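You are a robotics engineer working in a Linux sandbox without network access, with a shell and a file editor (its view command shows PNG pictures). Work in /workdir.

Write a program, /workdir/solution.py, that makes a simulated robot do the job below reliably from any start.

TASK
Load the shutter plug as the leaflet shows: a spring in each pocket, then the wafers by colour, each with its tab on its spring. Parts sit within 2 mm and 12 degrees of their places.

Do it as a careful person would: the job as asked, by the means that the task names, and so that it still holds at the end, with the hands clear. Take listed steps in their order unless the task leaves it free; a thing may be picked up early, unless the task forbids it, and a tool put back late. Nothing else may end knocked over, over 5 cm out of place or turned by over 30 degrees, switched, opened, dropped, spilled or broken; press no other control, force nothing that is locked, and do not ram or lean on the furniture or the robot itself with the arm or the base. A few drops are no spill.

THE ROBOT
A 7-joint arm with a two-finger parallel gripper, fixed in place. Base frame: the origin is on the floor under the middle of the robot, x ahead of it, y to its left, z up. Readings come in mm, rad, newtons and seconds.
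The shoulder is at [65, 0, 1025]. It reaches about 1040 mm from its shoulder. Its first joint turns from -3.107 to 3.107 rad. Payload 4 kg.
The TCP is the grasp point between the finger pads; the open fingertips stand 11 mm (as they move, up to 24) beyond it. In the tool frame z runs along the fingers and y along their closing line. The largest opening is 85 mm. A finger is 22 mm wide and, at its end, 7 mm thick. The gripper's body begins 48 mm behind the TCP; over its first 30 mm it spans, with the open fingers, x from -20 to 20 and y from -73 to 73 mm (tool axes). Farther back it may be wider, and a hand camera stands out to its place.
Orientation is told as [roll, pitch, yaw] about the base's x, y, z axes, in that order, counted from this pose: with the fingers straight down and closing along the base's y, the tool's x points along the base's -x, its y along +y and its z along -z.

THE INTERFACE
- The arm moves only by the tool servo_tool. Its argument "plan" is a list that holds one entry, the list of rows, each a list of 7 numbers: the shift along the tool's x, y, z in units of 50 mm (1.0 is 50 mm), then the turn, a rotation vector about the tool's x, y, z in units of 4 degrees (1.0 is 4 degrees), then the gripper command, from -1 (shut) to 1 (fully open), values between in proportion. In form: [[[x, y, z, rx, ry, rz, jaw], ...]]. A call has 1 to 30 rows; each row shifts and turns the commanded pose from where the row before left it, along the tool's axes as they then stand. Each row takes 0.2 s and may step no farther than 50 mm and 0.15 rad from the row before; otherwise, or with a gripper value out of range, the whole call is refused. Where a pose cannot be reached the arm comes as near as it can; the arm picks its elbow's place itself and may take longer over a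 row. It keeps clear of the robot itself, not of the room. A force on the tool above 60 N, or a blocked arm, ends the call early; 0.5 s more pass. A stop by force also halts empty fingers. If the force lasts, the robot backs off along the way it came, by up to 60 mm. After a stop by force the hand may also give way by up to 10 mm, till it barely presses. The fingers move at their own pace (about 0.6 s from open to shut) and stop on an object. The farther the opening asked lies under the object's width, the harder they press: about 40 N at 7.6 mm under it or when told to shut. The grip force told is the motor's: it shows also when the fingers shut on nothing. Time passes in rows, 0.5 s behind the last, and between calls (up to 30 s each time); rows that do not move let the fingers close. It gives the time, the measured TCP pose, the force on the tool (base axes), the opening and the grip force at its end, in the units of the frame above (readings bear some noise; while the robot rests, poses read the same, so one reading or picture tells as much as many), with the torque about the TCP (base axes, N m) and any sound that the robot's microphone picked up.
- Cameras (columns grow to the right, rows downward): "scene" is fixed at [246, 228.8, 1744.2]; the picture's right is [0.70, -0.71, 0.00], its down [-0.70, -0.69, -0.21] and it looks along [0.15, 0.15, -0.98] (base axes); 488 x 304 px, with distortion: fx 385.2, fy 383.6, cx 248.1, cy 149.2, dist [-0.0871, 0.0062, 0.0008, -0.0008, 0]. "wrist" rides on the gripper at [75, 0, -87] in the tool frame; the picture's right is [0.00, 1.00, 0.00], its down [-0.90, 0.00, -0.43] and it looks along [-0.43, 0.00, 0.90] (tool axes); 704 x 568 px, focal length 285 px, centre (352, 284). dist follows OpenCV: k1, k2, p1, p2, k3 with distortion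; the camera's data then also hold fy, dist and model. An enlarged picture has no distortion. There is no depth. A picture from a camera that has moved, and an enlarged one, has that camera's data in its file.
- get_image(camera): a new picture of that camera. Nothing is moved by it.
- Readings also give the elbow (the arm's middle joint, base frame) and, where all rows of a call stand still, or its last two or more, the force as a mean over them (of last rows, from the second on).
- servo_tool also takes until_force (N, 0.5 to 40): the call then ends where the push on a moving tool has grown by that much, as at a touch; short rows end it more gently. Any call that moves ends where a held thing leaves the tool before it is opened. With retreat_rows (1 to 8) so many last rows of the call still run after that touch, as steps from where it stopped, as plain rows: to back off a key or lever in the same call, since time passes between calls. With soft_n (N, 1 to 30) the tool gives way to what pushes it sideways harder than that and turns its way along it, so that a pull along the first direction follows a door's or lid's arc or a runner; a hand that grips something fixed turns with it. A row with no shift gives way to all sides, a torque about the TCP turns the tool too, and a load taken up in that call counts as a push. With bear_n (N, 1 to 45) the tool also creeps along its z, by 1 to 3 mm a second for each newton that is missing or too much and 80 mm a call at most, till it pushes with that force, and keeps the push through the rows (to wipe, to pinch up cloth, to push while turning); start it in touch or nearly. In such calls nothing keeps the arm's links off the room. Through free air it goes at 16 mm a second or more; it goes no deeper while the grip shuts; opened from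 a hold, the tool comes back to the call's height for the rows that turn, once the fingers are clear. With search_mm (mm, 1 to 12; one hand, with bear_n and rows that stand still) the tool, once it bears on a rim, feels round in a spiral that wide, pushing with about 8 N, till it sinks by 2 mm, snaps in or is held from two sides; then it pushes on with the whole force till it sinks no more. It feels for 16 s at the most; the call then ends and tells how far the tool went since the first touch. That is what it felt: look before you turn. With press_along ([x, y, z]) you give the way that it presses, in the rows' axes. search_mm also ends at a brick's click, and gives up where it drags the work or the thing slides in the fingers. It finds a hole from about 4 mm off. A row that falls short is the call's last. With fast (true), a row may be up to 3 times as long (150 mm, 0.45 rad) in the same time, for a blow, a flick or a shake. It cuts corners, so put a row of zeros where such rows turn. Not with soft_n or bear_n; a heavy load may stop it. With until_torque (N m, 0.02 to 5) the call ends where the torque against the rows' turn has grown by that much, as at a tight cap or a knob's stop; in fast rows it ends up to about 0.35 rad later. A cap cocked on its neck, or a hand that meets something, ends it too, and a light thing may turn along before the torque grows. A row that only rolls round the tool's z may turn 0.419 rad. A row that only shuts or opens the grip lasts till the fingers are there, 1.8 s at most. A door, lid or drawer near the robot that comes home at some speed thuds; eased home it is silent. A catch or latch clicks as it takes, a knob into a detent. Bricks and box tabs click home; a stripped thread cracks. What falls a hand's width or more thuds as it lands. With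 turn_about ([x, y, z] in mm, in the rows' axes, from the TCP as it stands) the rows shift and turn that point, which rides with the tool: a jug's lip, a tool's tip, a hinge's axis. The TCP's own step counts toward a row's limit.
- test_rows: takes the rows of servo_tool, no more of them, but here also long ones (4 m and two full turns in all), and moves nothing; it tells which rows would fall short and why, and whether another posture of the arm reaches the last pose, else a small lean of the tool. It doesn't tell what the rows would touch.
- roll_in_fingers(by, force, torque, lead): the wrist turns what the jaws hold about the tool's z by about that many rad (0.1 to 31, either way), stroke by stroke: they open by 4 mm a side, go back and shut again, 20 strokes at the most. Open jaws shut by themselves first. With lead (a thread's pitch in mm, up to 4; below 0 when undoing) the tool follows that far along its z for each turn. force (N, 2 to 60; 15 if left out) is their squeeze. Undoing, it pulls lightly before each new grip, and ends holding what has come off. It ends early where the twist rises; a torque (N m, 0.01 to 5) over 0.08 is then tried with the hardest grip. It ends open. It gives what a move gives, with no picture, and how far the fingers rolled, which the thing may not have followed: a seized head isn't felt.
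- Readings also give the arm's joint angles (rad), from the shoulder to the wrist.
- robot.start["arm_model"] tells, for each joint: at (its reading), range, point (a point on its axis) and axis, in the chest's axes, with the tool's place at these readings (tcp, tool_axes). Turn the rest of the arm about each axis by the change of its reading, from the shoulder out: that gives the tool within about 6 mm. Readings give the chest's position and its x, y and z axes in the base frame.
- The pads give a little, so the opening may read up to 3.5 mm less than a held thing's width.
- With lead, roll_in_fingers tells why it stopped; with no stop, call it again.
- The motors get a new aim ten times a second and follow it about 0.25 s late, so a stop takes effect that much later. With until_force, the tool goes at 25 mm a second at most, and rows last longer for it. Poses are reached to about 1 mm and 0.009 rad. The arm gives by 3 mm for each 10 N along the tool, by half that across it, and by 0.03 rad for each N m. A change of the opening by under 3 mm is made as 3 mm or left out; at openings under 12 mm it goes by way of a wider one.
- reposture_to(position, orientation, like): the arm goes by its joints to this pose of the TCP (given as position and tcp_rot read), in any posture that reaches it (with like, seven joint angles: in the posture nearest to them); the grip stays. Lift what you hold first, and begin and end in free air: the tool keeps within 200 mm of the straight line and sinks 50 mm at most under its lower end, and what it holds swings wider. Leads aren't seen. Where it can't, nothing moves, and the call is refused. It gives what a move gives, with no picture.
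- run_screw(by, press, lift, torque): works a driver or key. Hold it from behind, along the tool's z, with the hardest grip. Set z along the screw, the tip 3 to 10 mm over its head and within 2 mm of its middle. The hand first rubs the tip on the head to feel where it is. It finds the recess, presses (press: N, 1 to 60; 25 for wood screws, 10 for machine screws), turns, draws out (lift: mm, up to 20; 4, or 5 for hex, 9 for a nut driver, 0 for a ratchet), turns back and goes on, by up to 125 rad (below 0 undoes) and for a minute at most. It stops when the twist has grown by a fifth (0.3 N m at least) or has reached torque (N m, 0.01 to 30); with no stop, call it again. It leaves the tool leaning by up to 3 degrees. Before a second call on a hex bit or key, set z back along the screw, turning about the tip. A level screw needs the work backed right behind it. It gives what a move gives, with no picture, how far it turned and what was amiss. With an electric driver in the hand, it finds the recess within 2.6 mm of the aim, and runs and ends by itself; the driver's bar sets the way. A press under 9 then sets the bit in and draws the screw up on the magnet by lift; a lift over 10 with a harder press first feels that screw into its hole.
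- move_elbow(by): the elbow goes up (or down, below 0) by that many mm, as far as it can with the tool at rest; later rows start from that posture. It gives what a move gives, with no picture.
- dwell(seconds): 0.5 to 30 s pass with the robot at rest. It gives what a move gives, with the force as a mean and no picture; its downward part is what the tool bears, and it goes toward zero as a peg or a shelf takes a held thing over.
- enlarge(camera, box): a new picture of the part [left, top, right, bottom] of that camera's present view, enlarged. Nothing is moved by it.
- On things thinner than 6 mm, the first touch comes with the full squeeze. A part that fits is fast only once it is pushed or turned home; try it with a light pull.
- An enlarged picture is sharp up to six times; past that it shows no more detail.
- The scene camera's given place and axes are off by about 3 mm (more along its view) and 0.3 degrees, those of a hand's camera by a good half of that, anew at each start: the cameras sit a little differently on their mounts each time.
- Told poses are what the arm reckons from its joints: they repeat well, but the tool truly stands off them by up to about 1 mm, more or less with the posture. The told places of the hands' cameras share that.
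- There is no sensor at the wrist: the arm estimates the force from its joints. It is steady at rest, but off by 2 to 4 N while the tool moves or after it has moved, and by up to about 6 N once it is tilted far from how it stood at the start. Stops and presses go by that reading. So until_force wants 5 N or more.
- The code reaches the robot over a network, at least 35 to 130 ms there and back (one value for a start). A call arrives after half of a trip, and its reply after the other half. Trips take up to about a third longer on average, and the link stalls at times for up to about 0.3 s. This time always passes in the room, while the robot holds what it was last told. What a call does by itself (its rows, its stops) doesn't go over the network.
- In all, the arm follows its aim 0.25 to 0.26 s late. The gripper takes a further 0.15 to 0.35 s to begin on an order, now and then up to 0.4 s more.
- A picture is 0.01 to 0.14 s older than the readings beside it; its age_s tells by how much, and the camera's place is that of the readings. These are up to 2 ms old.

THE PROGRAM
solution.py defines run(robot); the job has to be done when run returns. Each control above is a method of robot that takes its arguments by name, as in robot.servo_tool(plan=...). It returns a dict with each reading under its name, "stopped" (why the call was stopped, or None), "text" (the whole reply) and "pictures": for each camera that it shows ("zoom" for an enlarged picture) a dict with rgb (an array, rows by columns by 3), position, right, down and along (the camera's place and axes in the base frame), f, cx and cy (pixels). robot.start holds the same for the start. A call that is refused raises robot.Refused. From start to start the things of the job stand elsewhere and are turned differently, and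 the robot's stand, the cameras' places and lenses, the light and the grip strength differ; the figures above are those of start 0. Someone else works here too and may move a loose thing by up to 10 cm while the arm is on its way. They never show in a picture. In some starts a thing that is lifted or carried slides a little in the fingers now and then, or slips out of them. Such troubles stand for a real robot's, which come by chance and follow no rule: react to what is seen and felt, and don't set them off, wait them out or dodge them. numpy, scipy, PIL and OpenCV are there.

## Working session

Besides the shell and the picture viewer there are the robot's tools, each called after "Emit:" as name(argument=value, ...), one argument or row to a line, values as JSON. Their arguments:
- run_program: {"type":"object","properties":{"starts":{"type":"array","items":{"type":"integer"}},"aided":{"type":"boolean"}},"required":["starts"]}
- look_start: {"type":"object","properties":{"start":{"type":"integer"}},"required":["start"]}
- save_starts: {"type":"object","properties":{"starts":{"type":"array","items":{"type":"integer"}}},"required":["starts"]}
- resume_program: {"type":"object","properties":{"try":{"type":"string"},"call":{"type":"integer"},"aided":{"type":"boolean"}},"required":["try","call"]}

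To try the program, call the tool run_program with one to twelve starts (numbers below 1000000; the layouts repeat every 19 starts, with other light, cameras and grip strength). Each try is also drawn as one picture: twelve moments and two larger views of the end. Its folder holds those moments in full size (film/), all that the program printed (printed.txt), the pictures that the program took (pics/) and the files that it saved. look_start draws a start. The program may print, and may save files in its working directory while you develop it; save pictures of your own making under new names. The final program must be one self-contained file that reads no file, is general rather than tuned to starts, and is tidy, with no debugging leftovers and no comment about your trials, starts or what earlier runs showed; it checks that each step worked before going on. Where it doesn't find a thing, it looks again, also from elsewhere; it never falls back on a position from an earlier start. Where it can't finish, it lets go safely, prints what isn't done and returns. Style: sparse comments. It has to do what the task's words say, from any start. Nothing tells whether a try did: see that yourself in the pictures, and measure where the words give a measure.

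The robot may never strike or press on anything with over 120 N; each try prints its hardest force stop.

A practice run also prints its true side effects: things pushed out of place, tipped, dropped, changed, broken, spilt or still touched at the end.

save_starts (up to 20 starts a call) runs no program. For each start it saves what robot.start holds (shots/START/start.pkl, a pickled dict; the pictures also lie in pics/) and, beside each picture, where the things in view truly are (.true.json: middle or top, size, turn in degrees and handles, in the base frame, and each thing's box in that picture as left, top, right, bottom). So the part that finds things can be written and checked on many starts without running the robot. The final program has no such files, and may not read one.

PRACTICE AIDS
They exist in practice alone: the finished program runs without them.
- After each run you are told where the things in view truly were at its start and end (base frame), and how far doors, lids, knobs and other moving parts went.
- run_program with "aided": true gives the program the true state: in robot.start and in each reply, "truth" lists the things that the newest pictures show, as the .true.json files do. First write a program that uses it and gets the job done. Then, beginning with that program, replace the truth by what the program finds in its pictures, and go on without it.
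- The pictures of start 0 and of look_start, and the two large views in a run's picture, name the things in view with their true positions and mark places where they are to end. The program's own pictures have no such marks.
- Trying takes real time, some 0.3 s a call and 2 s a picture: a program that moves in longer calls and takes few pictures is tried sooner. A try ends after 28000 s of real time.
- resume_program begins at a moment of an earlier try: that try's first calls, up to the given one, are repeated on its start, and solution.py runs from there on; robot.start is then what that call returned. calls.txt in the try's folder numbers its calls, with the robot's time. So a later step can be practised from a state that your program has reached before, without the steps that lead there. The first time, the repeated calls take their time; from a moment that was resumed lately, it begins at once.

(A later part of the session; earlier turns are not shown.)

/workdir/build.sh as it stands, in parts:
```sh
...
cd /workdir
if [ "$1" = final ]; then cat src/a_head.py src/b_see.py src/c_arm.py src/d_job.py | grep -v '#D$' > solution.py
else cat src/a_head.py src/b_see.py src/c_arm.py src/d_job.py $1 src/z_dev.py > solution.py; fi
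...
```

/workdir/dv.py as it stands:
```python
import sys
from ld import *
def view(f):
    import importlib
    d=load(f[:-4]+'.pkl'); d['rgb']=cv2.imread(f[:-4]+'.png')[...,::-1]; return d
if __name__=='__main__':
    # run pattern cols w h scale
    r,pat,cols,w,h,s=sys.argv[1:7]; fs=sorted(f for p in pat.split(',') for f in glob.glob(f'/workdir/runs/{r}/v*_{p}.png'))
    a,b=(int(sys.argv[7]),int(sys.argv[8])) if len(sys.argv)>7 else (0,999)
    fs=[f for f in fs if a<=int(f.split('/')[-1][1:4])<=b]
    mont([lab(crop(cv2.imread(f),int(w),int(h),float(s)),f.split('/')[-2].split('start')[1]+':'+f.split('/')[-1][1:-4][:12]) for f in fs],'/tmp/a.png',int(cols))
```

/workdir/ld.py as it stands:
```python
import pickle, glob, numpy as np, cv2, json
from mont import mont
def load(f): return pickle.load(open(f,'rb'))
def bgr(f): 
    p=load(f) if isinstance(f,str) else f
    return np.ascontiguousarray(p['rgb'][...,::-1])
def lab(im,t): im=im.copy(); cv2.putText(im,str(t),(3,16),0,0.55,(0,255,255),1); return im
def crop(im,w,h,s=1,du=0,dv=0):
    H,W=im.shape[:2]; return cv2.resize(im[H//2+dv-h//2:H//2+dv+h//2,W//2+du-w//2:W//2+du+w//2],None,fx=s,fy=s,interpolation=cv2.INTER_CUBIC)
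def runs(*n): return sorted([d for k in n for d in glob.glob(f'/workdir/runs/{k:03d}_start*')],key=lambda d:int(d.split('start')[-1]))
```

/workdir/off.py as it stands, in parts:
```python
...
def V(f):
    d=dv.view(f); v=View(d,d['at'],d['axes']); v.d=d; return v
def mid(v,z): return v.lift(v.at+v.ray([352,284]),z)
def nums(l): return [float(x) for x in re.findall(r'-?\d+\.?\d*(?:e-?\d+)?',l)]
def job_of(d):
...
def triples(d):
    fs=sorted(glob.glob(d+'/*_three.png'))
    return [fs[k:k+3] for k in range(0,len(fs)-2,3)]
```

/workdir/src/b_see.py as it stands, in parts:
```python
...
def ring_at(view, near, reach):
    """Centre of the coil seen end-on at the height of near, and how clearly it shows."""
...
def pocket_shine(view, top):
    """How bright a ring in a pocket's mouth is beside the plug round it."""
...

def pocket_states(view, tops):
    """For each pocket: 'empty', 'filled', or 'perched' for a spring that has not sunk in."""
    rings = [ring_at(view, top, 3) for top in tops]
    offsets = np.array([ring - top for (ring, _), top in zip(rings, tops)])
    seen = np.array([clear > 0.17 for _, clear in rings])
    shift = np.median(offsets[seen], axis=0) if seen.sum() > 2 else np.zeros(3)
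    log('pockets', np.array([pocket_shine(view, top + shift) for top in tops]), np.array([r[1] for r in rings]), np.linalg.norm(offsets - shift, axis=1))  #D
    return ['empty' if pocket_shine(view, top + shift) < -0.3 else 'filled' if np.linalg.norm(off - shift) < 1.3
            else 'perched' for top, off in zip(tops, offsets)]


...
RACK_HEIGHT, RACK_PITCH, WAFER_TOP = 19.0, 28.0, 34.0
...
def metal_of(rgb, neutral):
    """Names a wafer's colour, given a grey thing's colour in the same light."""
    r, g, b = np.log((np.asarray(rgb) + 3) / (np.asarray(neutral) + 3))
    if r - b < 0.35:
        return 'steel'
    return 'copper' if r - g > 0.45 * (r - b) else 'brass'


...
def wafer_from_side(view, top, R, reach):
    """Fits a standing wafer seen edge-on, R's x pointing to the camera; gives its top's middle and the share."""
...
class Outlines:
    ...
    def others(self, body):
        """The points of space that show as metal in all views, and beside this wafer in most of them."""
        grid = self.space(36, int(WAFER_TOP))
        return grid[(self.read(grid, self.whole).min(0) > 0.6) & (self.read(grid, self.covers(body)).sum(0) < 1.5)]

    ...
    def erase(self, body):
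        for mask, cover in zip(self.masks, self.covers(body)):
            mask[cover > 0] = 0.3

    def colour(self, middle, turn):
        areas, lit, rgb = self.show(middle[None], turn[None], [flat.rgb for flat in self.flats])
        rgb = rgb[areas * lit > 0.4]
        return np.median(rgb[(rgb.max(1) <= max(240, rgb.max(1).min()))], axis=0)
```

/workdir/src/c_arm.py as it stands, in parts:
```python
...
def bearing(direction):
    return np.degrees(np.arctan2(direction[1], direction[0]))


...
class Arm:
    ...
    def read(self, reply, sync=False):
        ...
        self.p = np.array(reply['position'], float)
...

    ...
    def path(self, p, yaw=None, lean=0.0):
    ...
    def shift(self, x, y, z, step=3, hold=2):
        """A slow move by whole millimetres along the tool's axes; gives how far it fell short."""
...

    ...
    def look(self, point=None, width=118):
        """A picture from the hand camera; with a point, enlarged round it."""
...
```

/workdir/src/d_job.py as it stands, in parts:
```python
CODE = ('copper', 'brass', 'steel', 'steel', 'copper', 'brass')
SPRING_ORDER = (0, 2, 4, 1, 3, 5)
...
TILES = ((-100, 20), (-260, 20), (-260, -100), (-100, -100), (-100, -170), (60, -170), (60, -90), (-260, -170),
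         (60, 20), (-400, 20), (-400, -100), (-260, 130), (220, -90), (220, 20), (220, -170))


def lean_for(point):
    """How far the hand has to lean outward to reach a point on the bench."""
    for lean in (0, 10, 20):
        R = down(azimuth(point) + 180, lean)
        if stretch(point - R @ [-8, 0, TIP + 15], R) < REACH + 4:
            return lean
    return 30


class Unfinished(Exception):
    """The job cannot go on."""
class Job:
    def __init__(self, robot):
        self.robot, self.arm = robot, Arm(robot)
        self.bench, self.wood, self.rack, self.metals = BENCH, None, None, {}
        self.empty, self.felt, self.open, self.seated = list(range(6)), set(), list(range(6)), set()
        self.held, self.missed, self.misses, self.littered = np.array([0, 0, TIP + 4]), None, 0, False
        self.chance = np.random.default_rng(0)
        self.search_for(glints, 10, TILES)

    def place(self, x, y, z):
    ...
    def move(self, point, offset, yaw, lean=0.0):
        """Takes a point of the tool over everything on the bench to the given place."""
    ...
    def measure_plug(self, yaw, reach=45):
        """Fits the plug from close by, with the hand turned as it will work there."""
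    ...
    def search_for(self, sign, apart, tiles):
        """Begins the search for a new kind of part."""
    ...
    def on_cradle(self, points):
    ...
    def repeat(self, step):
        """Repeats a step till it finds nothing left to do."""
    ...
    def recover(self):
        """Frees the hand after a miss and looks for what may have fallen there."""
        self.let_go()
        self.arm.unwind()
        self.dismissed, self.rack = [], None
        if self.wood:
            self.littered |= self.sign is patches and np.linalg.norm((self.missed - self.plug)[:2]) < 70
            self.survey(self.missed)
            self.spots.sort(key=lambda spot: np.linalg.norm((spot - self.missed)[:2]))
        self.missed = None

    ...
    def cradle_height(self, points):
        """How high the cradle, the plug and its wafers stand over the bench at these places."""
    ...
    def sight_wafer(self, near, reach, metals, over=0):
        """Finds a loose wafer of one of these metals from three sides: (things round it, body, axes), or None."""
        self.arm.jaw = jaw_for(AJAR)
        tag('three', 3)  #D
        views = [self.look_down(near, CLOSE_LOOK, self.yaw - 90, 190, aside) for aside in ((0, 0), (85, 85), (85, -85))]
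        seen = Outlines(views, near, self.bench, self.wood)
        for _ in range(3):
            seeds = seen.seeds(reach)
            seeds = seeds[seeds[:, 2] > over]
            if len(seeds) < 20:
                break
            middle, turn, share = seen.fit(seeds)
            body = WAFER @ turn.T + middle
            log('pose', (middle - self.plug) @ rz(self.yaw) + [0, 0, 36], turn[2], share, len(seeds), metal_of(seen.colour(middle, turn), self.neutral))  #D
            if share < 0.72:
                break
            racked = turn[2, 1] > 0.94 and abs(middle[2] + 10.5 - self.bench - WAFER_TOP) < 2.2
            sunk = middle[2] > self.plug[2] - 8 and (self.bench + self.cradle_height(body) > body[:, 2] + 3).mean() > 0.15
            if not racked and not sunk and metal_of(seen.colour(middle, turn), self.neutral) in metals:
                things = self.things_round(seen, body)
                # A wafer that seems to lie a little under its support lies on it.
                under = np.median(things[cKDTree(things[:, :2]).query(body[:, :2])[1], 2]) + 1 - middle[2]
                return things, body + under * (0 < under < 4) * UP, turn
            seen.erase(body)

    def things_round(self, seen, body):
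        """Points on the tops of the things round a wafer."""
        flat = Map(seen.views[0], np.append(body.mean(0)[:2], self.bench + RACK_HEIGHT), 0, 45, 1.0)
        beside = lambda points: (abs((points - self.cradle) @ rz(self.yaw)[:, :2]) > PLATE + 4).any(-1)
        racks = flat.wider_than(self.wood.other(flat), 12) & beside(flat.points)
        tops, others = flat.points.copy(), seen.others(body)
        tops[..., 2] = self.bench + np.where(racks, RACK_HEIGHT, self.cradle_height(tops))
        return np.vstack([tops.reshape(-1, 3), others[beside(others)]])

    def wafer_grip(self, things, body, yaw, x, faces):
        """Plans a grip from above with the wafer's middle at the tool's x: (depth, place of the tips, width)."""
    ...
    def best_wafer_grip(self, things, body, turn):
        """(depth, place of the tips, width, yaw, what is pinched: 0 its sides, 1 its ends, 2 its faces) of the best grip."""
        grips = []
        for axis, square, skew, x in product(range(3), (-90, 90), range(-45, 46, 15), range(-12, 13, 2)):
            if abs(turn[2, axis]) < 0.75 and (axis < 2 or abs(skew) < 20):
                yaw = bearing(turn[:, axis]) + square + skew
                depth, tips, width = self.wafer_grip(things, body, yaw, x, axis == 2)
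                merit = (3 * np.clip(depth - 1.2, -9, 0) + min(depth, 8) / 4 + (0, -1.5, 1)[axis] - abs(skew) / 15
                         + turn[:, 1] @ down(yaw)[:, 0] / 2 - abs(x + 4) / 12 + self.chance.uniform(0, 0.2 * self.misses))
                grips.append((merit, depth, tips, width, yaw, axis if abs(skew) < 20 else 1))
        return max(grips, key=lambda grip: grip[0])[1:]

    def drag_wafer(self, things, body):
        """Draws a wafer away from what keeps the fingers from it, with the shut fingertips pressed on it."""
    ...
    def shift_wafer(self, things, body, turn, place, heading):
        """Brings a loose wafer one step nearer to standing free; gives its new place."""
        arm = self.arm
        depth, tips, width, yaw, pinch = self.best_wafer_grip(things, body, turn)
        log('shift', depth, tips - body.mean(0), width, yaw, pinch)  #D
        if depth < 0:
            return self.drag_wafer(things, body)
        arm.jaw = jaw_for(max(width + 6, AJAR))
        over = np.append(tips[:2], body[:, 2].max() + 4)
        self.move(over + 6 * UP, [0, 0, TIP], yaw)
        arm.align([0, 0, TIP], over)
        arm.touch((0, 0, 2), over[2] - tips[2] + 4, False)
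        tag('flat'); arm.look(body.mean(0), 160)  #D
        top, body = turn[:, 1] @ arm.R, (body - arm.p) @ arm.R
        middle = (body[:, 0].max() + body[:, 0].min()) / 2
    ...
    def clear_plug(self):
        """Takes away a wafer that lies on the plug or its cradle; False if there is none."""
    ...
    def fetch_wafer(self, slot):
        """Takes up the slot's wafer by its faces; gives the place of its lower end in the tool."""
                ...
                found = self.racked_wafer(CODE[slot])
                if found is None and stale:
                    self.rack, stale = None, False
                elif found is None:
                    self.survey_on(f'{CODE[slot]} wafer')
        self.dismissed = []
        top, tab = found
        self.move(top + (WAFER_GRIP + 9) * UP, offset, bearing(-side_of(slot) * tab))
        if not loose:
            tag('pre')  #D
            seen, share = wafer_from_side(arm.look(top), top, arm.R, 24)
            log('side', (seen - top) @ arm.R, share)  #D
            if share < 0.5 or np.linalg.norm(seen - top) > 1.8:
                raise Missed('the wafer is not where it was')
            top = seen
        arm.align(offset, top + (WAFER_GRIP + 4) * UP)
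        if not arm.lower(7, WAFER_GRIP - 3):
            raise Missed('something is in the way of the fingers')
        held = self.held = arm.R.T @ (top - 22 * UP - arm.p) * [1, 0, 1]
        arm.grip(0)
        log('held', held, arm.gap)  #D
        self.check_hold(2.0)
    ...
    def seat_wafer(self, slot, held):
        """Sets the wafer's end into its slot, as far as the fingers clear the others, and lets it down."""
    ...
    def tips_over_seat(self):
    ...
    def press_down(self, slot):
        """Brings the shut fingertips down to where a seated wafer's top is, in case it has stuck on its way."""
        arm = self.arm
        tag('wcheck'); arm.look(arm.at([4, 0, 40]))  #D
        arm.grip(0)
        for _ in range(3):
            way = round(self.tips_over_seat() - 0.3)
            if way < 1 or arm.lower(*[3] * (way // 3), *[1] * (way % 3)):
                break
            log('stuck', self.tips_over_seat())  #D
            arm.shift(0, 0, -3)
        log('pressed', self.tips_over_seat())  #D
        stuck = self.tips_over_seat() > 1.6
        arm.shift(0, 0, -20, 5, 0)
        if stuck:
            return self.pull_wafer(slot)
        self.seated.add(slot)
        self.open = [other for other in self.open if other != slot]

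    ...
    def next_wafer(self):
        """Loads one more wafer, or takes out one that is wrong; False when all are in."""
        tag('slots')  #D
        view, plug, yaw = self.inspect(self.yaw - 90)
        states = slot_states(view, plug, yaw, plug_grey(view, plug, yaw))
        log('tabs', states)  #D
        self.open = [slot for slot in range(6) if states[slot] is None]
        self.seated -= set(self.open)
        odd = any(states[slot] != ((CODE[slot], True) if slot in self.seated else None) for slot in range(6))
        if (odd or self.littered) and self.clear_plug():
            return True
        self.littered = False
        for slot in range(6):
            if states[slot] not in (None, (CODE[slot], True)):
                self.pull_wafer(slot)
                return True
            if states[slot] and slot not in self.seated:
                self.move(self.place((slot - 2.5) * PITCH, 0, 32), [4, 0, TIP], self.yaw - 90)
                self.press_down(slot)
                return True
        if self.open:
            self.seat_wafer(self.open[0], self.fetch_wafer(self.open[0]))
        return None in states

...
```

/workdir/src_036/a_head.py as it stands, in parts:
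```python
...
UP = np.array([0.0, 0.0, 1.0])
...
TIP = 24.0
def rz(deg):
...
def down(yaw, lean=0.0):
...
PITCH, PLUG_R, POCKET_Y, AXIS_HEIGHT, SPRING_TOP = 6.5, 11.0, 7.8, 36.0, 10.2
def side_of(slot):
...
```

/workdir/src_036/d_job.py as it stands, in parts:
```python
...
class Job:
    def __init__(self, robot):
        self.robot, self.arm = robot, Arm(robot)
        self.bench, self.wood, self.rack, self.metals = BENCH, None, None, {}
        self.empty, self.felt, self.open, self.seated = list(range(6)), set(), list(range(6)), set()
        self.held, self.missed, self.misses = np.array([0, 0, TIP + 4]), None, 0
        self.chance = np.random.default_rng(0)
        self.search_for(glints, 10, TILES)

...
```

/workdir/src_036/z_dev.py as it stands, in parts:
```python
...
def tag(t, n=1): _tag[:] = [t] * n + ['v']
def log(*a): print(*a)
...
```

View /tmp/a.png

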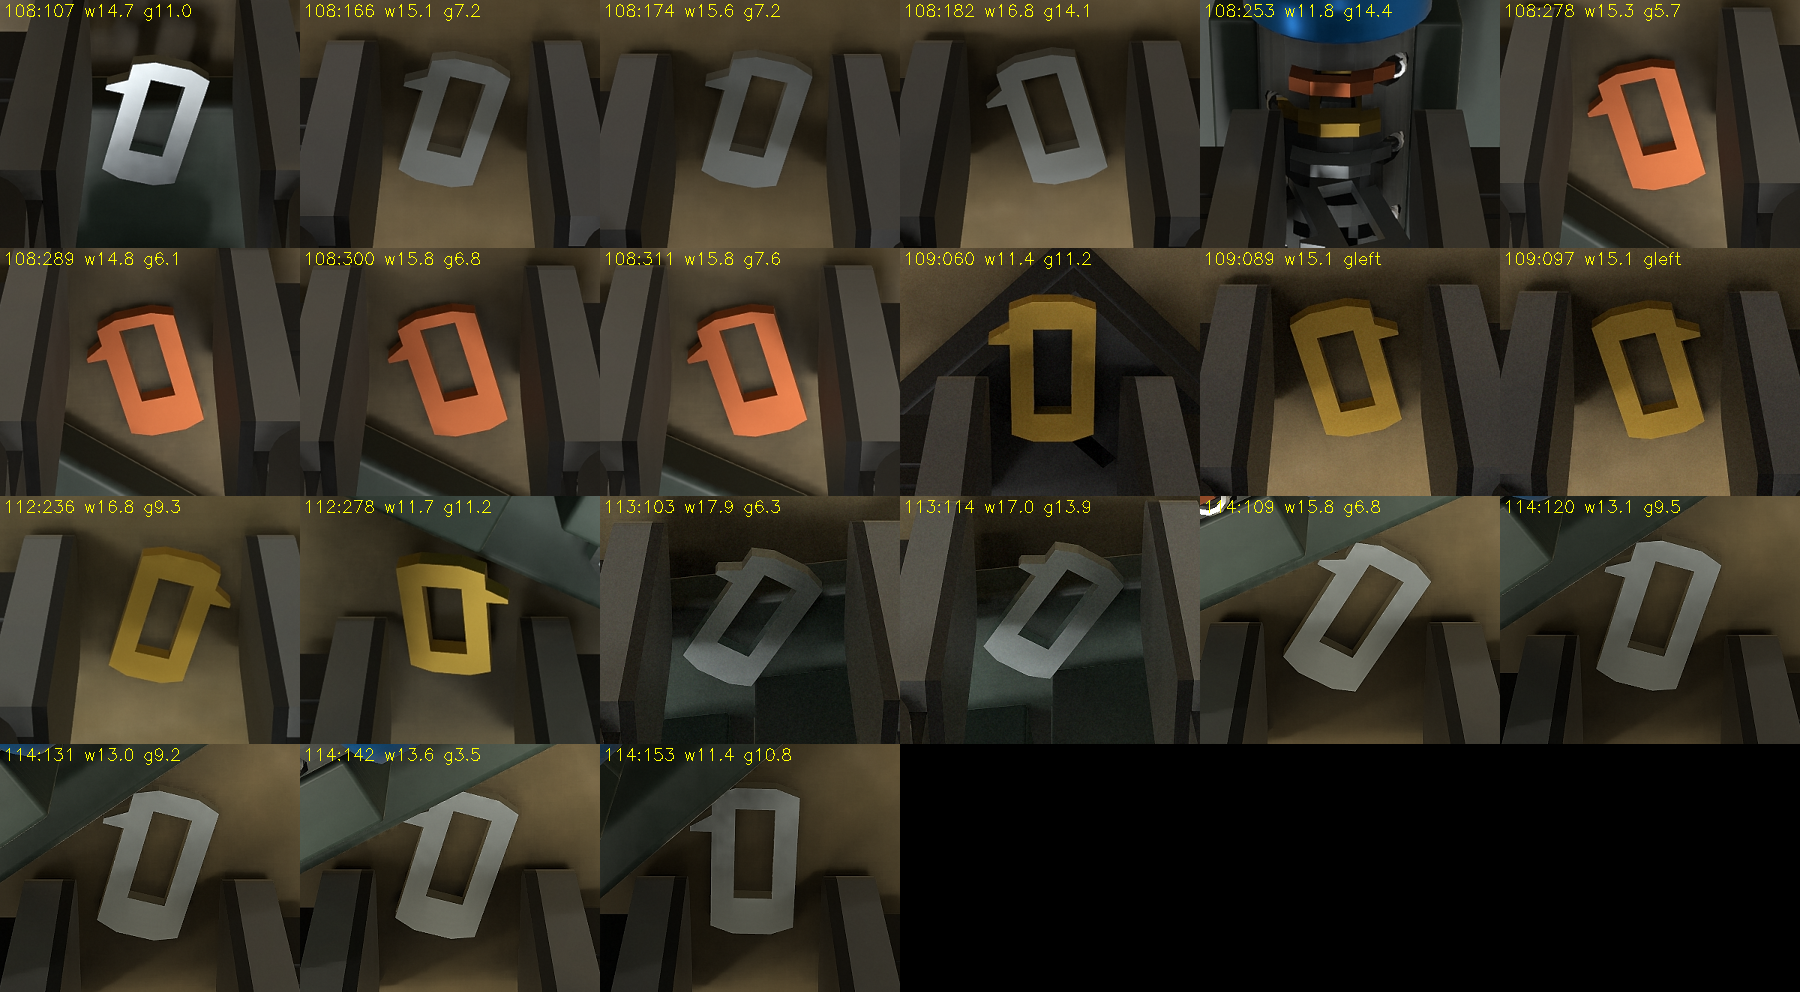

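```bash
cd /workdir && cp -r src src_039 && python3 - <<'E'
import re
p='src/d_job.py'; s=open(p).read()
def rep(a,b,n=1):
    global s
    assert s.count(a)==n,(a,s.count(a)); s=s.replace(a,b)
rep("""         (60, 20), (-400, 20), (-400, -100), (-260, 130), (220, -90), (220, 20), (220, -170))""",
"""         (60, 20), (-400, 20), (-400, -100), (-260, 130), (220, -90), (220, 20), (220, -170), (-100, 130), (60, 130),
         (220, 130), (380, -130), (380, 0))""")
rep("self.held, self.missed, self.misses, self.littered = np.array([0, 0, TIP + 4]), None, 0, False","self.held, self.missed, self.misses = np.array([0, 0, TIP + 4]), None, 0")
rep("""            self.littered |= self.sign is patches and np.linalg.norm((self.missed - self.plug)[:2]) < 70
""","")
rep("""        if (odd or self.littered) and self.clear_plug():
            return True
        self.littered = False
""","""        if odd and self.clear_plug():
            return True
""")
rep("""            racked = turn[2, 1] > 0.94 and abs(middle[2] + 10.5 - self.bench - WAFER_TOP) < 2.2
            sunk = middle[2] > self.plug[2] - 8 and (self.bench + self.cradle_height(body) > body[:, 2] + 3).mean() > 0.15
            if not racked and not sunk and metal_of(seen.colour(middle, turn), self.neutral) in metals:
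                things = self.things_round(seen, body)
                # A wafer that seems to lie a little under its support lies on it.
                under = np.median(things[cKDTree(things[:, :2]).query(body[:, :2])[1], 2]) + 1 - middle[2]
                return things, body + under * (0 < under < 4) * UP, turn
            seen.erase(body)
""","""            tops, others = self.things_round(seen, body)
            floors = tops[cKDTree(tops[:, :2]).query(body[:, :2], 21)[1], 2]
            under_ring = ((body - self.plug) @ rz(self.yaw)[:, 0] < -17) & (body[:, 2] < self.plug[2] - 13)
            sunk = ((floors.min(1) > body[:, 2] + 3) & ~(under_ring & self.on_cradle(body))).mean() > 0.12
            sure = share > 0.88 or middle[2] < self.bench + 22
            log('sunk', sunk, sure)  #D
            if sure and not sunk and metal_of(seen.colour(middle, turn), self.neutral) in metals:
                # A wafer that seems to lie a little under its support lies on it.
                under = np.median(floors[:, 0]) + 1 - middle[2]
                return np.vstack([tops, others]), body + under * (0 < under < 4) * UP, turn
            seen.erase(body)
""")
rep('''        """Points on the tops of the things round a wafer."""''','''        """Points round a wafer: on the tops of bench, cradle and racks, and on other wafers."""''')
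rep("        return np.vstack([tops.reshape(-1, 3), others[beside(others)]])","        return tops.reshape(-1, 3), others[beside(others)]")
rep("""        for axis, square, skew, x in product(range(3), (-90, 90), range(-45, 46, 15), range(-12, 13, 2)):
            if abs(turn[2, axis]) < 0.75 and (axis < 2 or abs(skew) < 20):
                yaw = bearing(turn[:, axis]) + square + skew
                depth, tips, width = self.wafer_grip(things, body, yaw, x, axis == 2)
                merit = (3 * np.clip(depth - 1.2, -9, 0) + min(depth, 8) / 4 + (0, -1.5, 1)[axis] - abs(skew) / 15
                         + turn[:, 1] @ down(yaw)[:, 0] / 2 - abs(x + 4) / 12 + self.chance.uniform(0, 0.2 * self.misses))
                grips.append((merit, depth, tips, width, yaw, axis if abs(skew) < 20 else 1))
""","""        for axis, square, x in product(range(3), (-90, 90), range(-12, 13, 2)):
            if abs(turn[2, axis]) < 0.75:
                yaw = bearing(turn[:, axis]) + square
                depth, tips, width = self.wafer_grip(things, body, yaw, x, axis == 2)
                merit = (3 * np.clip(depth - 1.2, -9, 0) + min(depth, 8) / 4 + (0, -2, 1)[axis]
                         + turn[:, 1] @ down(yaw)[:, 0] / 2 - abs(x + 2) / 8 + self.chance.uniform(0, 0.1 * self.misses))
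                grips.append((merit, depth, tips, width, yaw, axis))
""")
rep("""        if depth < 0:
            return self.drag_wafer(things, body)""","""        if depth < 0.8:
            return self.drag_wafer(things, body)""")
rep("""        if not loose:
            tag('pre')  #D
            seen, share = wafer_from_side(arm.look(top), top, arm.R, 24)
            log('side', (seen - top) @ arm.R, share)  #D
            if share < 0.5 or np.linalg.norm(seen - top) > 1.8:
""","""        if loose: tag('lpre'); arm.look(top); log('ltop', top)  #D
        if not loose:
            tag('pre')  #D
            seen, share = wafer_from_side(arm.look(top), top, arm.R, 45)
            log('side', (seen - top) @ arm.R, share)  #D
            if share < 0.5 or np.linalg.norm(seen - top) > 3.5:
""")
rep("""            log('stuck', self.tips_over_seat())  #D
            arm.shift(0, 0, -3)
""","""            log('stuck', self.tips_over_seat())  #D
            # Drawing its top toward the tab levers its foot off the pocket's floor.
            arm.shift(3 * side_of(slot), 0, 0, 1)
            log('levered', self.tips_over_seat(), arm.reply['contact_force'])  #D
            arm.shift(0, 0, -4)
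            arm.shift(-3 * side_of(slot), 0, 0)
""")
open(p,'w').write(s)
E
grep -n "def next_spring" -A16 src/d_job.py; grep -n "def next_wafer" -A36 src/d_job.py
```

```text
393:    def next_spring(self):
394-        """Loads one more spring; False when all are in."""
395-        tag('check')  #D
396-        view, plug, yaw = self.inspect(self.yaw)
397-        states = pocket_states(view, [plug + rz(yaw) @ [(slot - 2.5) * PITCH, side_of(slot) * POCKET_Y, 7.5]
398-                                      for slot in range(6)])
399-        empty = self.empty = [slot for slot in SPRING_ORDER if states[slot] == 'empty']
400-        perched = [slot for slot in SPRING_ORDER if states[slot] == 'perched' and slot not in self.felt]
401-        if perched:
402-            self.reseat_spring(perched[0])
403-        elif empty:
404-            self.felt.discard(empty[0])
405-            self.seat_spring(empty[0], self.fetch_spring(len(empty)))
406-        return bool(perched or empty)
407-
408-    def repeat(self, step):
409-        """Repeats a step till it finds nothing left to do."""
785:    def next_wafer(self):
786-        """Loads one more wafer, or takes out one that is wrong; False when all are in."""
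787-        tag('slots')  #D
788-        view, plug, yaw = self.inspect(self.yaw - 90)
789-        states = slot_states(view, plug, yaw, plug_grey(view, plug, yaw))
790-        log('tabs', states)  #D
791-        self.open = [slot for slot in range(6) if states[slot] is None]
792-        self.seated -= set(self.open)
793-        odd = any(states[slot] != ((CODE[slot], True) if slot in self.seated else None) for slot in range(6))
794-        if odd and self.clear_plug():
795-            return True
796-        for slot in range(6):
797-            if states[slot] not in (None, (CODE[slot], True)):
798-                self.pull_wafer(slot)
799-                return True
800-            if states[slot] and slot not in self.seated:
801-                self.move(self.place((slot - 2.5) * PITCH, 0, 32), [4, 0, TIP], self.yaw - 90)
802-                self.press_down(slot)
803-                return True
804-        if self.open:
805-            self.seat_wafer(self.open[0], self.fetch_wafer(self.open[0]))
806-        return None in states
807-
808-    def work(self):
809-        self.repeat(self.get_bearings)
810-        self.repeat(self.next_spring)
811-        self.search_for(patches, 16, sorted(TILES, key=lambda tile: np.hypot(tile[0] - 100, tile[1] + 60)))
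812-        self.repeat(lambda: self.measure_plug(self.yaw - 90, 20))
813-        self.repeat(self.next_wafer)
814-        self.move(self.place(0, 0, 40), [10, 0, TIP], self.yaw); tag('end'); self.arm.look(self.place(0, 0, 10))  #D
815-
816-    def withdraw(self):
817-        """Leaves the hand empty and well above the bench."""
818-        for step in (self.let_go, lambda: self.arm.rise(READY[2])):
819-            try:
820-                step()
821-            except (Missed, ValueError, self.robot.Refused) as problem:
```

```bash
cd /workdir && cat > t_shine.py <<'E'
import sys; sys.path.insert(0,'/workdir')
from off import *
for d in sorted(glob.glob('runs/039_*')):
    j=job_of(d); L=j.log; plug=j.plug.copy(); out=[]
    fits=[nums(l) for l in L if l.startswith('fit')]
    f=np.mean(fits[2:4],0); plug,yaw=f[:3],f[3]
    for i,l in enumerate(L):
        m=re.search(r'(v\d+_slots) ',l)
        if m and L[i+1].startswith('slid'):
            n=nums(L[i+1]); v=V(f'{d}/{m.group(1)}.png'); p=plug+rz(yaw)@n[1:4]; plug=plug+rz(yaw)@[n[0]*(abs(n[0])>.7),0,0]
            tabs=[x for x in L[i:i+12] if x.startswith('tabs')]
            if not tabs: continue
            st=eval(tabs[0][5:]); sh=[pocket_shine(v,p+rz(yaw)@[(s-2.5)*PITCH,side_of(s)*POCKET_Y,7.5]) for s in range(6)]
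            out+= [(round(sh[s],2)) for s in range(6) if st[s] is None]
    print(d,len(out),sorted(out)[:14],max(out))
E
python3 t_shine.py
```

```text
runs/039_start107 76 [0.15, 0.17, 0.17, 0.17, 0.18, 0.18, 0.18, 0.18, 0.18, 0.19, 0.19, 0.2, 0.2, 0.2] 0.42
runs/039_start108 56 [0.09, 0.09, 0.11, 0.11, 0.12, 0.12, 0.12, 0.13, 0.14, 0.14, 0.15, 0.16, 0.16, 0.17] 0.32
runs/039_start109 56 [-0.6, -0.59, -0.58, -0.58, -0.58, -0.03, 0.01, 0.01, 0.01, 0.01, 0.01, 0.02, 0.02, 0.03] 0.26
runs/039_start112 79 [-0.13, -0.13, -0.12, -0.09, -0.09, -0.09, 0.17, 0.18, 0.19, 0.21, 0.21, 0.21, 0.22, 0.22] 0.4
runs/039_start113 42 [-0.02, -0.02, -0.01, 0.0, 0.01, 0.02, 0.03, 0.05, 0.05, 0.07, 0.07, 0.07, 0.07, 0.08] 0.22
runs/039_start114 48 [-0.54, -0.12, -0.11, -0.1, -0.1, -0.09, -0.09, -0.08, -0.07, -0.07, -0.07, -0.06, -0.06, -0.05] 0.31
```

```bash
cd /workdir && python3 - <<'E'
p='src/d_job.py'; s=open(p).read()
def rep(a,b,n=1):
    global s
    assert s.count(a)==n,(a,s.count(a)); s=s.replace(a,b)
rep("""        states = pocket_states(view, [plug + rz(yaw) @ [(slot - 2.5) * PITCH, side_of(slot) * POCKET_Y, 7.5]
                                      for slot in range(6)])
        empty = self.empty = [slot for slot in SPRING_ORDER if states[slot] == 'empty']
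        perched = [slot for slot in SPRING_ORDER if states[slot] == 'perched' and slot not in self.felt]
""","""        states = pocket_states(view, plug, yaw, self.open)
        empty = self.empty = [slot for slot in SPRING_ORDER if states.get(slot) == 'empty']
        perched = [slot for slot in SPRING_ORDER if states.get(slot) == 'perched' and slot not in self.felt]
""")
rep("""        if self.open:
            self.seat_wafer(self.open[0], self.fetch_wafer(self.open[0]))
        return None in states
""","""        self.empty = [slot for slot, state in pocket_states(view, plug, yaw, self.open).items() if state == 'empty']
        if self.empty or not self.open:
            return False
        self.seat_wafer(self.open[0], self.fetch_wafer(self.open[0]))
        return True
""")
rep('''"""Loads one more wafer, or takes out one that is wrong; False when all are in."""''','''"""Loads one more wafer, or takes out one that is wrong; False when all are in or a spring is missing."""''')
rep("""        self.search_for(patches, 16, sorted(TILES, key=lambda tile: np.hypot(tile[0] - 100, tile[1] + 60)))
        self.repeat(lambda: self.measure_plug(self.yaw - 90, 20))
        self.repeat(self.next_wafer)
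        self.move(self.place(0, 0, 40), [10, 0, TIP], self.yaw); tag('end'); self.arm.look(self.place(0, 0, 10))  #D
""","""        self.repeat(lambda: self.measure_plug(self.yaw - 90, 20))
        for _ in range(3):
            self.search_for(patches, 16, tiles_round(100, -60))
            self.repeat(self.next_wafer)
            if not self.empty:
                self.move(self.place(0, 0, 40), [10, 0, TIP], self.yaw); tag('end'); self.arm.look(self.place(0, 0, 10))  #D
                return
            self.search_for(glints, 10, tiles_round(0, -60))
            self.repeat(self.next_spring)
        raise Unfinished('the springs do not stay in')
""")
rep('''def lean_for(point):''','''def tiles_round(x, y):
    return sorted(TILES, key=lambda tile: np.hypot(tile[0] - x, tile[1] - y))


def lean_for(point):''')
open(p,'w').write(s)
p='src/b_see.py'; s=open(p).read()
rep('''def pocket_states(view, tops):
    """For each pocket: 'empty', 'filled', or 'perched' for a spring that has not sunk in."""
    rings = [ring_at(view, top, 3) for top in tops]
    offsets = np.array([ring - top for (ring, _), top in zip(rings, tops)])
    seen = np.array([clear > 0.17 for _, clear in rings])
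''','''def pocket_states(view, plug, yaw, slots):
    """By slot, how its pocket is: 'empty', 'filled', or 'perched' for a spring that has not sunk in."""
    tops = [plug + rz(yaw) @ [(slot - 2.5) * PITCH, side_of(slot) * POCKET_Y, 7.5] for slot in slots]
    rings = [ring_at(view, top, 3) for top in tops]
    offsets = np.reshape([ring - top for (ring, _), top in zip(rings, tops)], (-1, 3))
    seen = np.array([clear > 0.17 for _, clear in rings])
''')
rep('''    return ['empty' if pocket_shine(view, top + shift) < -0.3 else 'filled' if np.linalg.norm(off - shift) < 1.3
            else 'perched' for top, off in zip(tops, offsets)]
''','''    return {slot: 'empty' if pocket_shine(view, top + shift) < -0.32 else 'filled' if np.linalg.norm(off - shift) < 1.3
            else 'perched' for slot, top, off in zip(slots, tops, offsets)}
''')
open(p,'w').write(s)
E
cat > t_three.py <<'E'
import sys; sys.path.insert(0,'/workdir')
import off
from off import *
from multiprocessing import Pool
def one(a):
    d,fs=a; j=job_of(d); views=[V(f) for f in fs]; out=[]
    off.log=lambda *a: out.append(' '.join(str(x) if not isinstance(x,float) else f'{x:.2f}' for x in a))
    name=fs[2].split('/')[-1][:-4]; k=[i for i,l in enumerate(j.log) if name in l][0]
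    t=[l for l in j.log[:k] if l.startswith('tabs')]; st=eval(t[-1][5:]) if t else []
    j.seated={s for s,x in enumerate(st) if x}
    it=iter(views); j.look_down=lambda *a: next(it); j.arm=type('A',(),{})()
    c=mid(views[0],j.bench+15); loc=(c-j.plug)@rz(j.yaw); onplug=abs(loc[0]-3)<4 and abs(loc[1])<4
    if onplug: r=j.sight_wafer(j.place(3,0,0),36,CODE,j.plug[2]-3)
    else: r=j.sight_wafer(c,12,CODE)
    return d[-3:],name,onplug,bool(r),out
if __name__=='__main__':
    jobs=[(d,fs) for g in sys.argv[1:] for d in sorted(glob.glob('runs/'+g)) for fs in triples(d)]
    with Pool(8) as p:
        for d,name,onplug,r,out in p.imap(one,jobs):
            o=' | '.join(x.replace('pose ','') for x in out)
            zs=[nums(x)[2] for x in out if x.startswith('pose')]
            if any(z>3 for z in zs) : print(d,name[:4],'P' if onplug else ' ','FOUND' if r else '-',o[:260])
E
nproc; timeout 570 python3 t_three.py '039_start1[01][7823]' 2>&1 | sed -E 's/ +/ /g' | awk '!/\[-?[0-9.]+ -(9|10|14)[0-9]\.[0-9]* 1[012]\./' | cut -c1-230 | head -150
```

```text
2
107 v050 P - [ -0.63 -11.6 22.81] [-0.2 0.01 0.98] 0.77 1493 steel | sunk True False | [-3.31 5.47 52.92] [-0.93 0.17 0.33] 0.67 235 steel
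107 v057 P - [ -0.67 -11.97 21.73] [ 0.14 -0.19 -0.97] 0.77 1517 steel | sunk True True | [-3.42 5.48 53.24] [ 0.92 0.11 -0.36] 0.67 219 steel
107 v064 P - [ -0.85 -12.5 21.37] [ 0.19 -0.06 0.98] 0.77 1650 steel | sunk True True | [20.88 -3.42 37.72] [-0.93 0.27 0.24] 0.68 259 steel
107 v071 P - [ -1.05 -11.36 22. ] [-0.18 0.05 0.98] 0.77 1616 steel | sunk True False | [21.16 -3.88 36.97] [-0.96 0.16 0.24] 0.68 263 steel
107 v078 P - [ -0.76 -11.59 22.09] [-0.18 0.05 0.98] 0.77 1459 steel | sunk True False | [-3.25 5.46 53.21] [-0.93 0.17 0.31] 0.67 215 steel
107 v085 P - [ -0.5 -11.59 22.4 ] [-0.24 -0. 0.97] 0.77 1498 steel | sunk True False | [-3.45 5.25 52.74] [ 0.9 0.18 -0.4 ] 0.67 229 steel
107 v092 P - [ -0.97 -11.29 22.43] [-0.2 0.04 0.98] 0.77 1487 steel | sunk True False | [-3.38 5.24 52.68] [ 0.89 0.2 -0.41] 0.67 214 steel
107 v099 P - [ -0.11 -12.17 22.02] [ 0.22 0.02 -0.97] 0.77 1633 steel | sunk True False | [20.96 -3.1 37.61] [-0.92 0.28 0.26] 0.68 262 steel
107 v106 P - [ -0.47 -11.3 22.48] [-0.25 -0.06 0.97] 0.76 1439 steel | sunk True False | [-3.25 5.64 53.62] [-0.93 0.16 0.32] 0.66 219 steel
107 v113 P - [ -0.06 -11.99 20.25] [ 0.2 -0.21 -0.96] 0.76 1570 steel | sunk True True | [19.89 -3.16 37.96] [-0.98 0.06 0.21] 0.70 269 steel
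107 v120 P - [ -0.96 -11.37 22.11] [-0.23 0.04 0.97] 0.77 1486 steel | sunk True False | [-3.47 5.1 52.52] [ 0.9 0.19 -0.39] 0.67 225 steel
107 v127 P - [ 0.01 -12.11 20.86] [-0.13 0.07 -0.99] 0.76 1495 steel | sunk True True | [-3.32 5.44 52.96] [-0.93 0.17 0.32] 0.67 205 steel
107 v134 P - [ -0.18 -11.49 22.31] [-0.19 0.03 0.98] 0.77 1455 steel | sunk True False | [-3.4 5.73 53.43] [ 0.92 0.13 -0.36] 0.67 201 steel
108 v064 FOUND [165.14 23.69 23.32] [0.26 0.96 0.04] 0.92 368 brass | sunk False True
108 v067 FOUND [174.97 86.21 8.46] [-0.98 0.2 -0.06] 0.99 592 brass | sunk False True
108 v073 FOUND [ 1.47 -94.59 11.02] [-0.02 1. 0.03] 1.00 479 brass | sunk False True
108 v094 FOUND [201.74 18.3 21.27] [-0.13 0. -0.99] 0.98 1042 steel | sunk False True
108 v102 P - [-10.84 0.62 43.4 ] [0.24 0.32 0.92] 0.84 2413 steel | sunk True False | [10.19 5.44 48.06] [0.36 0.9 0.24] 0.69 511 steel
108 v105 FOUND [-51.98 3.25 9.5 ] [-0.08 0.01 -1. ] 0.98 901 steel | sunk False True
108 v118 P - [-10.79 0.4 43.18] [0.27 0.32 0.91] 0.83 2503 steel | sunk True False | [ 8.56 -4.88 35.56] [ 0.34 0.89 -0.31] 0.66 564 steel
108 v129 - [ 45.47 -19.64 10.57] [-0.24 -0.96 -0.15] 0.47 39 steel
108 v138 FOUND [264.09 -35.59 27.59] [-0.42 -0.91 -0.01] 0.89 452 brass | sunk False True
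108 v142 FOUND [168.15 22.18 23.17] [0.35 0.93 0.06] 0.90 404 brass | sunk False True
108 v151 - [-45.29 25.06 10.2 ] [-0.17 -0.94 -0.28] 0.68 489 steel
108 v154 FOUND [-161.74 52.2 6.46] [ 0.99 -0.08 -0.11] 0.97 320 steel | sunk False True
108 v160 FOUND [ -0.56 -95.04 11.12] [ 0.35 0.93 -0.03] 0.89 171 steel | sunk False True
108 v189 FOUND [ 59.32 -92.67 11.84] [ 0.12 0.99 -0.04] 0.93 122 steel | sunk False True
108 v195 P - [-10.81 0.46 43.14] [0.25 0.32 0.91] 0.84 2710 steel | sunk True False | [20.08 -3.01 38.65] [-0.94 0.14 0.31] 0.69 683 steel
108 v201 - [-47.62 -25.34 10.77] [-0.34 -0.91 -0.23] 0.63 242 steel
108 v204 FOUND [ 56.36 -72.69 7.34] [ 1. -0.06 0.06] 0.97 316 steel | sunk False True
108 v210 FOUND [ 2.61 -104.72 10.71] [0.29 0.96 0.04] 0.85 157 steel | sunk False True
108 v244 FOUND [ -58.2 -102.53 12.01] [0.11 0.99 0.01] 0.93 116 steel | sunk False True
108 v251 P - [-11.18 2.4 49.58] [-0.2 -0.31 -0.93] 0.84 2110 steel | sunk False False | [20.47 -3.22 39.14] [-0.94 0.22 0.26] 0.67 400 steel
108 v259 P - [-10.6 0.48 43.13] [0.19 0.33 0.93] 0.85 2646 steel | sunk True False | [12.62 1.42 44.19] [ 0.23 0.33 -0.92] 0.73 623 steel | sunk True False | [ 0.69 -15.43 24.76] [ 0.93 -0.26 0.25] 0.60 48 steel
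108 v273 P - [-11.12 0.91 44.35] [-0.17 -0.38 0.91] 0.86 2600 steel | sunk True False | [ 4.88 -1.45 42.84] [ 0.95 -0.11 0.3 ] 0.75 524 steel | sunk True False | [15.81 3.86 43.78] [-0.19 0.95 0.24] 0.62 206 steel
108 v284 P - [-10.68 0.93 45.32] [-0.2 0. -0.98] 0.83 2713 steel | sunk True False | [13.02 0.95 43.94] [ 0.28 0.08 -0.96] 0.73 623 steel | sunk True False | [ 2.78 -14.6 33.06] [-0.87 -0.22 0.44] 0.74 63 steel | sunk False False
108 v295 P - [-11.29 1.04 44.08] [-0.19 -0.38 0.9 ] 0.86 2558 steel | sunk True False | [ 9.52 -4.69 34. ] [-0.07 -0.17 -0.98] 0.73 521 steel | sunk True False | [ -8.48 -14.7 32.75] [ 0.86 0. -0.5 ] 0.75 63 steel | sunk False Fal
108 v306 P - [-10.67 0.21 43.34] [0.21 0.32 0.92] 0.84 2563 steel | sunk True False | [ 9.52 -4.82 34. ] [-0.09 -0.17 -0.98] 0.72 527 steel
112 v050 - [127.33 -13.49 29.11] [-0.38 -0.93 -0.02] 0.83 306 steel | sunk False False
112 v053 - [153.9 -5.46 23.45] [ 0.33 0.94 -0. ] 0.88 274 brass | sunk False False
112 v056 - [154.16 -3.86 23.45] [0.25 0.97 0.05] 0.83 52 steel | sunk False False | [179.96 5.3 23.84] [0.17 0.99 0.01] 0.83 52 steel | sunk True False
112 v062 - [46.13 19.39 10.66] [ 0.2 0.95 -0.24] 0.60 430 steel
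112 v065 - [206.54 14.67 24.07] [0.16 0.99 0.01] 0.84 65 steel | sunk True False
112 v074 - [127.26 -13.73 29.19] [-0.36 -0.93 -0.02] 0.84 346 steel | sunk False False
112 v077 FOUND [154.05 -5.53 23.87] [ 0.25 0.97 -0. ] 0.90 323 steel | sunk False True
112 v080 - [154.38 -3.52 28.53] [-0.97 -0.26 -0.01] 0.72 44 steel | sunk False False | [180.29 4.23 23.93] [-0.03 1. 0. ] 0.94 44 steel | sunk True True
112 v086 - [46.06 19.71 10.79] [ 0.19 0.95 -0.24] 0.61 426 steel
112 v089 - [206.88 14.11 23.82] [0.05 1. 0.03] 0.90 61 steel | sunk True True
112 v098 - [127.42 -14.38 29.17] [-0.42 -0.91 -0.04] 0.83 362 steel | sunk False False
112 v101 FOUND [154.1 -5.31 23.95] [0.3 0.95 0. ] 0.91 353 brass | sunk False True
112 v104 - [153.97 -4.4 26.44] [-0.33 -0.94 -0.07] 0.75 39 steel | sunk False False | [180.41 4.38 23.81] [-0.03 1. 0. ] 0.95 39 steel | sunk True True
112 v110 - [46.81 19.75 10.24] [ 0.19 0.94 -0.28] 0.62 454 steel
112 v113 - [206.59 14.52 23.74] [0.15 0.99 0. ] 0.88 51 steel | sunk True False
112 v122 - [127.47 -13.67 29.03] [-0.35 -0.94 -0.03] 0.84 393 steel | sunk False False
112 v125 FOUND [154.1 -5.11 23.77] [0.3 0.95 0.01] 0.90 376 brass | sunk False True
112 v128 - [156.6 -3.66 27.95] [-0.22 -0.95 -0.22] 0.59 53 steel
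112 v134 - [46.37 19.79 10.55] [ 0.17 0.94 -0.28] 0.61 460 steel
112 v137 - [206.56 14.62 24.07] [0.18 0.98 0.02] 0.82 62 steel | sunk True False
112 v146 - [127.3 -13.59 29.85] [-0.36 -0.93 -0.03] 0.84 360 steel | sunk False False
112 v149 FOUND [154.1 -4.83 24.3 ] [0.31 0.95 0.01] 0.89 311 brass | sunk False True
112 v152 - [155.15 -3.56 31.41] [-0.19 -0.98 -0. ] 0.61 42 steel
112 v158 - [46.87 19.68 10.34] [ 0.17 0.95 -0.28] 0.63 447 steel
112 v161 - [206.47 14.54 23.95] [0.16 0.99 0.01] 0.85 70 steel | sunk True False
112 v170 - [127.71 -14.18 29.02] [-0.51 -0.86 0.02] 0.84 343 steel | sunk False False
112 v173 FOUND [154.2 -4.98 24.05] [0.32 0.95 0.01] 0.90 364 brass | sunk False True
112 v176 - [154.77 -6.96 24.44] [ 0.97 0.19 -0.16] 0.75 45 steel | sunk False False | [180.45 3.72 23.74] [-0.08 1. 0. ] 0.94 45 steel | sunk True True
112 v182 - [46.8 19.65 10.18] [ 0.17 0.94 -0.28] 0.63 449 steel
112 v185 - [206.75 13.29 23.76] [-0.04 1. -0.01] 0.96 58 steel | sunk True True
112 v194 - [127.66 -14.11 29.17] [-0.43 -0.9 -0.01] 0.84 338 steel | sunk False False
112 v197 FOUND [154.32 -5.01 23.56] [0.32 0.95 0.02] 0.88 329 brass | sunk False True
112 v200 - [156.5 -3.51 24.22] [-0.18 -0.95 -0.24] 0.59 45 steel
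112 v206 - [47.33 19.65 10.64] [ 0.16 0.94 -0.29] 0.63 447 steel
112 v209 - [206.61 13.73 23.61] [0.06 1. 0.01] 0.91 70 steel | sunk True True
112 v218 - [127.53 -14.02 29.13] [-0.47 -0.88 0.02] 0.83 340 steel | sunk False False
112 v221 FOUND [154. -4.97 23.7 ] [0.28 0.96 0.02] 0.90 362 brass | sunk False True
112 v224 - [152.32 -2.13 28.28] [-0.95 -0.28 -0.09] 0.76 48 steel | sunk False False | [180.39 4.35 24.02] [-0.04 1. 0.01] 0.94 48 steel | sunk True True
112 v230 FOUND [ -2.25 -86.87 10.72] [-0.36 0.93 -0.03] 0.97 426 brass | sunk False True
112 v242 FOUND [ 9.07 -98.22 6.5 ] [1. 0.02 0.05] 0.99 527 brass | sunk False True
112 v248 FOUND [ -38.15 -107.57 10.8 ] [0.35 0.94 0.02] 0.96 449 brass | sunk False True
112 v253 FOUND [ -40.68 -107.18 10.74] [0.07 1. 0.02] 0.99 514 brass | sunk False True
112 v259 P - [-9.15 -2.93 40.16] [-0.82 -0.37 -0.43] 0.71 1499 steel
112 v267 P - [-10.09 2.06 46.52] [-0.17 -0.06 0.98] 0.73 1408 steel | sunk False False | [ 9.76 -1.79 40.06] [-0.24 0.88 0.41] 0.75 467 steel | sunk True False | [16.15 4.26 44.7 ] [-0.18 0.95 0.24] 0.59 56 steel
112 v276 FOUND [ 30.98 -42.35 5.11] [0.21 0.34 0.91] 0.97 1071 brass | sunk False True
112 v290 FOUND [ -0.44 -108.09 11.65] [0.02 1. 0.01] 0.98 450 brass | sunk False True
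112 v295 FOUND [ 0.87 -107.71 10.62] [0.05 1. 0.03] 0.96 483 brass | sunk False True
112 v316 - [207.87 14.65 24.07] [-0.05 1. -0.02] 0.96 59 steel | sunk True True
112 v319 - [261.88 33.03 25.81] [-0.42 -0.9 -0.12] 0.86 435 steel | sunk False False
112 v325 FOUND [ 5.96 -86.75 7.6 ] [-0.98 0.19 -0.03] 0.98 520 copper | sunk False True
112 v329 - [17.97 -4.05 25.19] [ 0.93 -0.36 0.05] 0.56 22 steel
112 v332 FOUND [ 5.76 -86.55 8.14] [-0.98 0.18 0.04] 1.00 539 copper | sunk False True
112 v335 - [-41.44 -19.45 10.37] [-0.2 -0.94 0.26] 0.52 154 steel
112 v347 - [211.24 15.74 24.28] [-0.01 0.99 -0.12] 0.90 73 steel | sunk True True
112 v350 FOUND [131.28 -11.84 26.96] [0.32 0.94 0.09] 0.88 417 steel | sunk False True
112 v356 FOUND [ -3.49 -147.51 11.54] [-0.35 0.94 -0.03] 0.96 472 brass | sunk False True
112 v360 FOUND [ 5.86 -86.5 7.49] [-0.98 0.2 -0.05] 0.98 497 copper | sunk False True
112 v363 FOUND [ -3.33 -147.35 12.36] [-0.39 0.92 -0.02] 0.98 471 brass | sunk False True
113 v054 P - [ -1.81 -10.25 23.41] [ 0.15 -0.02 0.99] 0.74 1438 steel | sunk True False | [20.14 -2.58 37.95] [-0.94 0.24 0.24] 0.67 141 steel
113 v061 P - [ -1.13 -11.95 21.41] [ 0.17 -0.2 -0.97] 0.75 1372 steel | sunk True True | [-3.91 5.9 52.62] [ 0.94 0.1 -0.31] 0.66 159 steel
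113 v083 P - [-11.35 0.54 43.25] [0.18 0.32 0.93] 0.83 2406 steel | sunk True False | [14.43 0.4 40.05] [-0.26 -0.52 -0.81] 0.73 554 steel | sunk True False | [ 0.75 -14.89 25.3 ] [ 0.97 -0.1 -0.22] 0.62 44 steel
113 v086 FOUND [-4.12 -8.5 19.02] [0.27 0.2 0.94] 0.80 175 steel | sunk True True | [ 19.81 -28.98 10.56] [-0.2 -0.06 -0.98] 0.80 175 steel | sunk False True
113 v101 FOUND [ 19.7 -29. 10.6] [-0.19 -0.09 -0.98] 0.86 795 steel | sunk False True
113 v109 P - [-11.03 1.52 45.24] [-0.31 -0.02 -0.95] 0.82 2233 steel | sunk True False | [19.83 -2.36 38.69] [-0.93 0.23 0.28] 0.69 496 steel
113 v112 FOUND [ 19.27 -28.99 11.58] [-0.19 -0.19 -0.96] 0.87 889 steel | sunk False True
113 v149 FOUND [ -0.73 -100.7 12.33] [ 0.12 0.99 -0.01] 0.93 94 steel | sunk False True
113 v176 FOUND [ -2.01 -103.82 11.42] [ 0.04 1. -0.03] 0.99 487 copper | sunk False True
113 v191 - [46.32 23.93 12.31] [-0.23 -0.96 0.16] 0.57 445 steel
113 v194 - [-9.14 -0.01 42.72] [-0.92 0.17 0.35] 0.79 211 steel | sunk True False
113 v209 - [-46.88 25.36 10.39] [-0.2 -0.94 -0.28] 0.70 529 steel
113 v227 - [-46.83 25.34 10.26] [-0.19 -0.95 -0.26] 0.69 463 steel
113 v238 - [46.17 22.64 10.77] [ 0.49 0.82 -0.31] 0.75 479 steel | sunk True True
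113 v261 - [-46.69 -22.84 12.89] [-0.52 -0.84 -0.15] 0.58 228 steel
113 v278 - [46.13 22.76 10.66] [ 0.49 0.82 -0.3 ] 0.74 479 steel | sunk True True
113 v281 - [20.37 -4.43 24.56] [ 0.95 -0.15 -0.26] 0.52 65 steel
113 v298 - [-47.02 25.13 10.68] [-0.21 -0.94 -0.26] 0.62 479 steel
```

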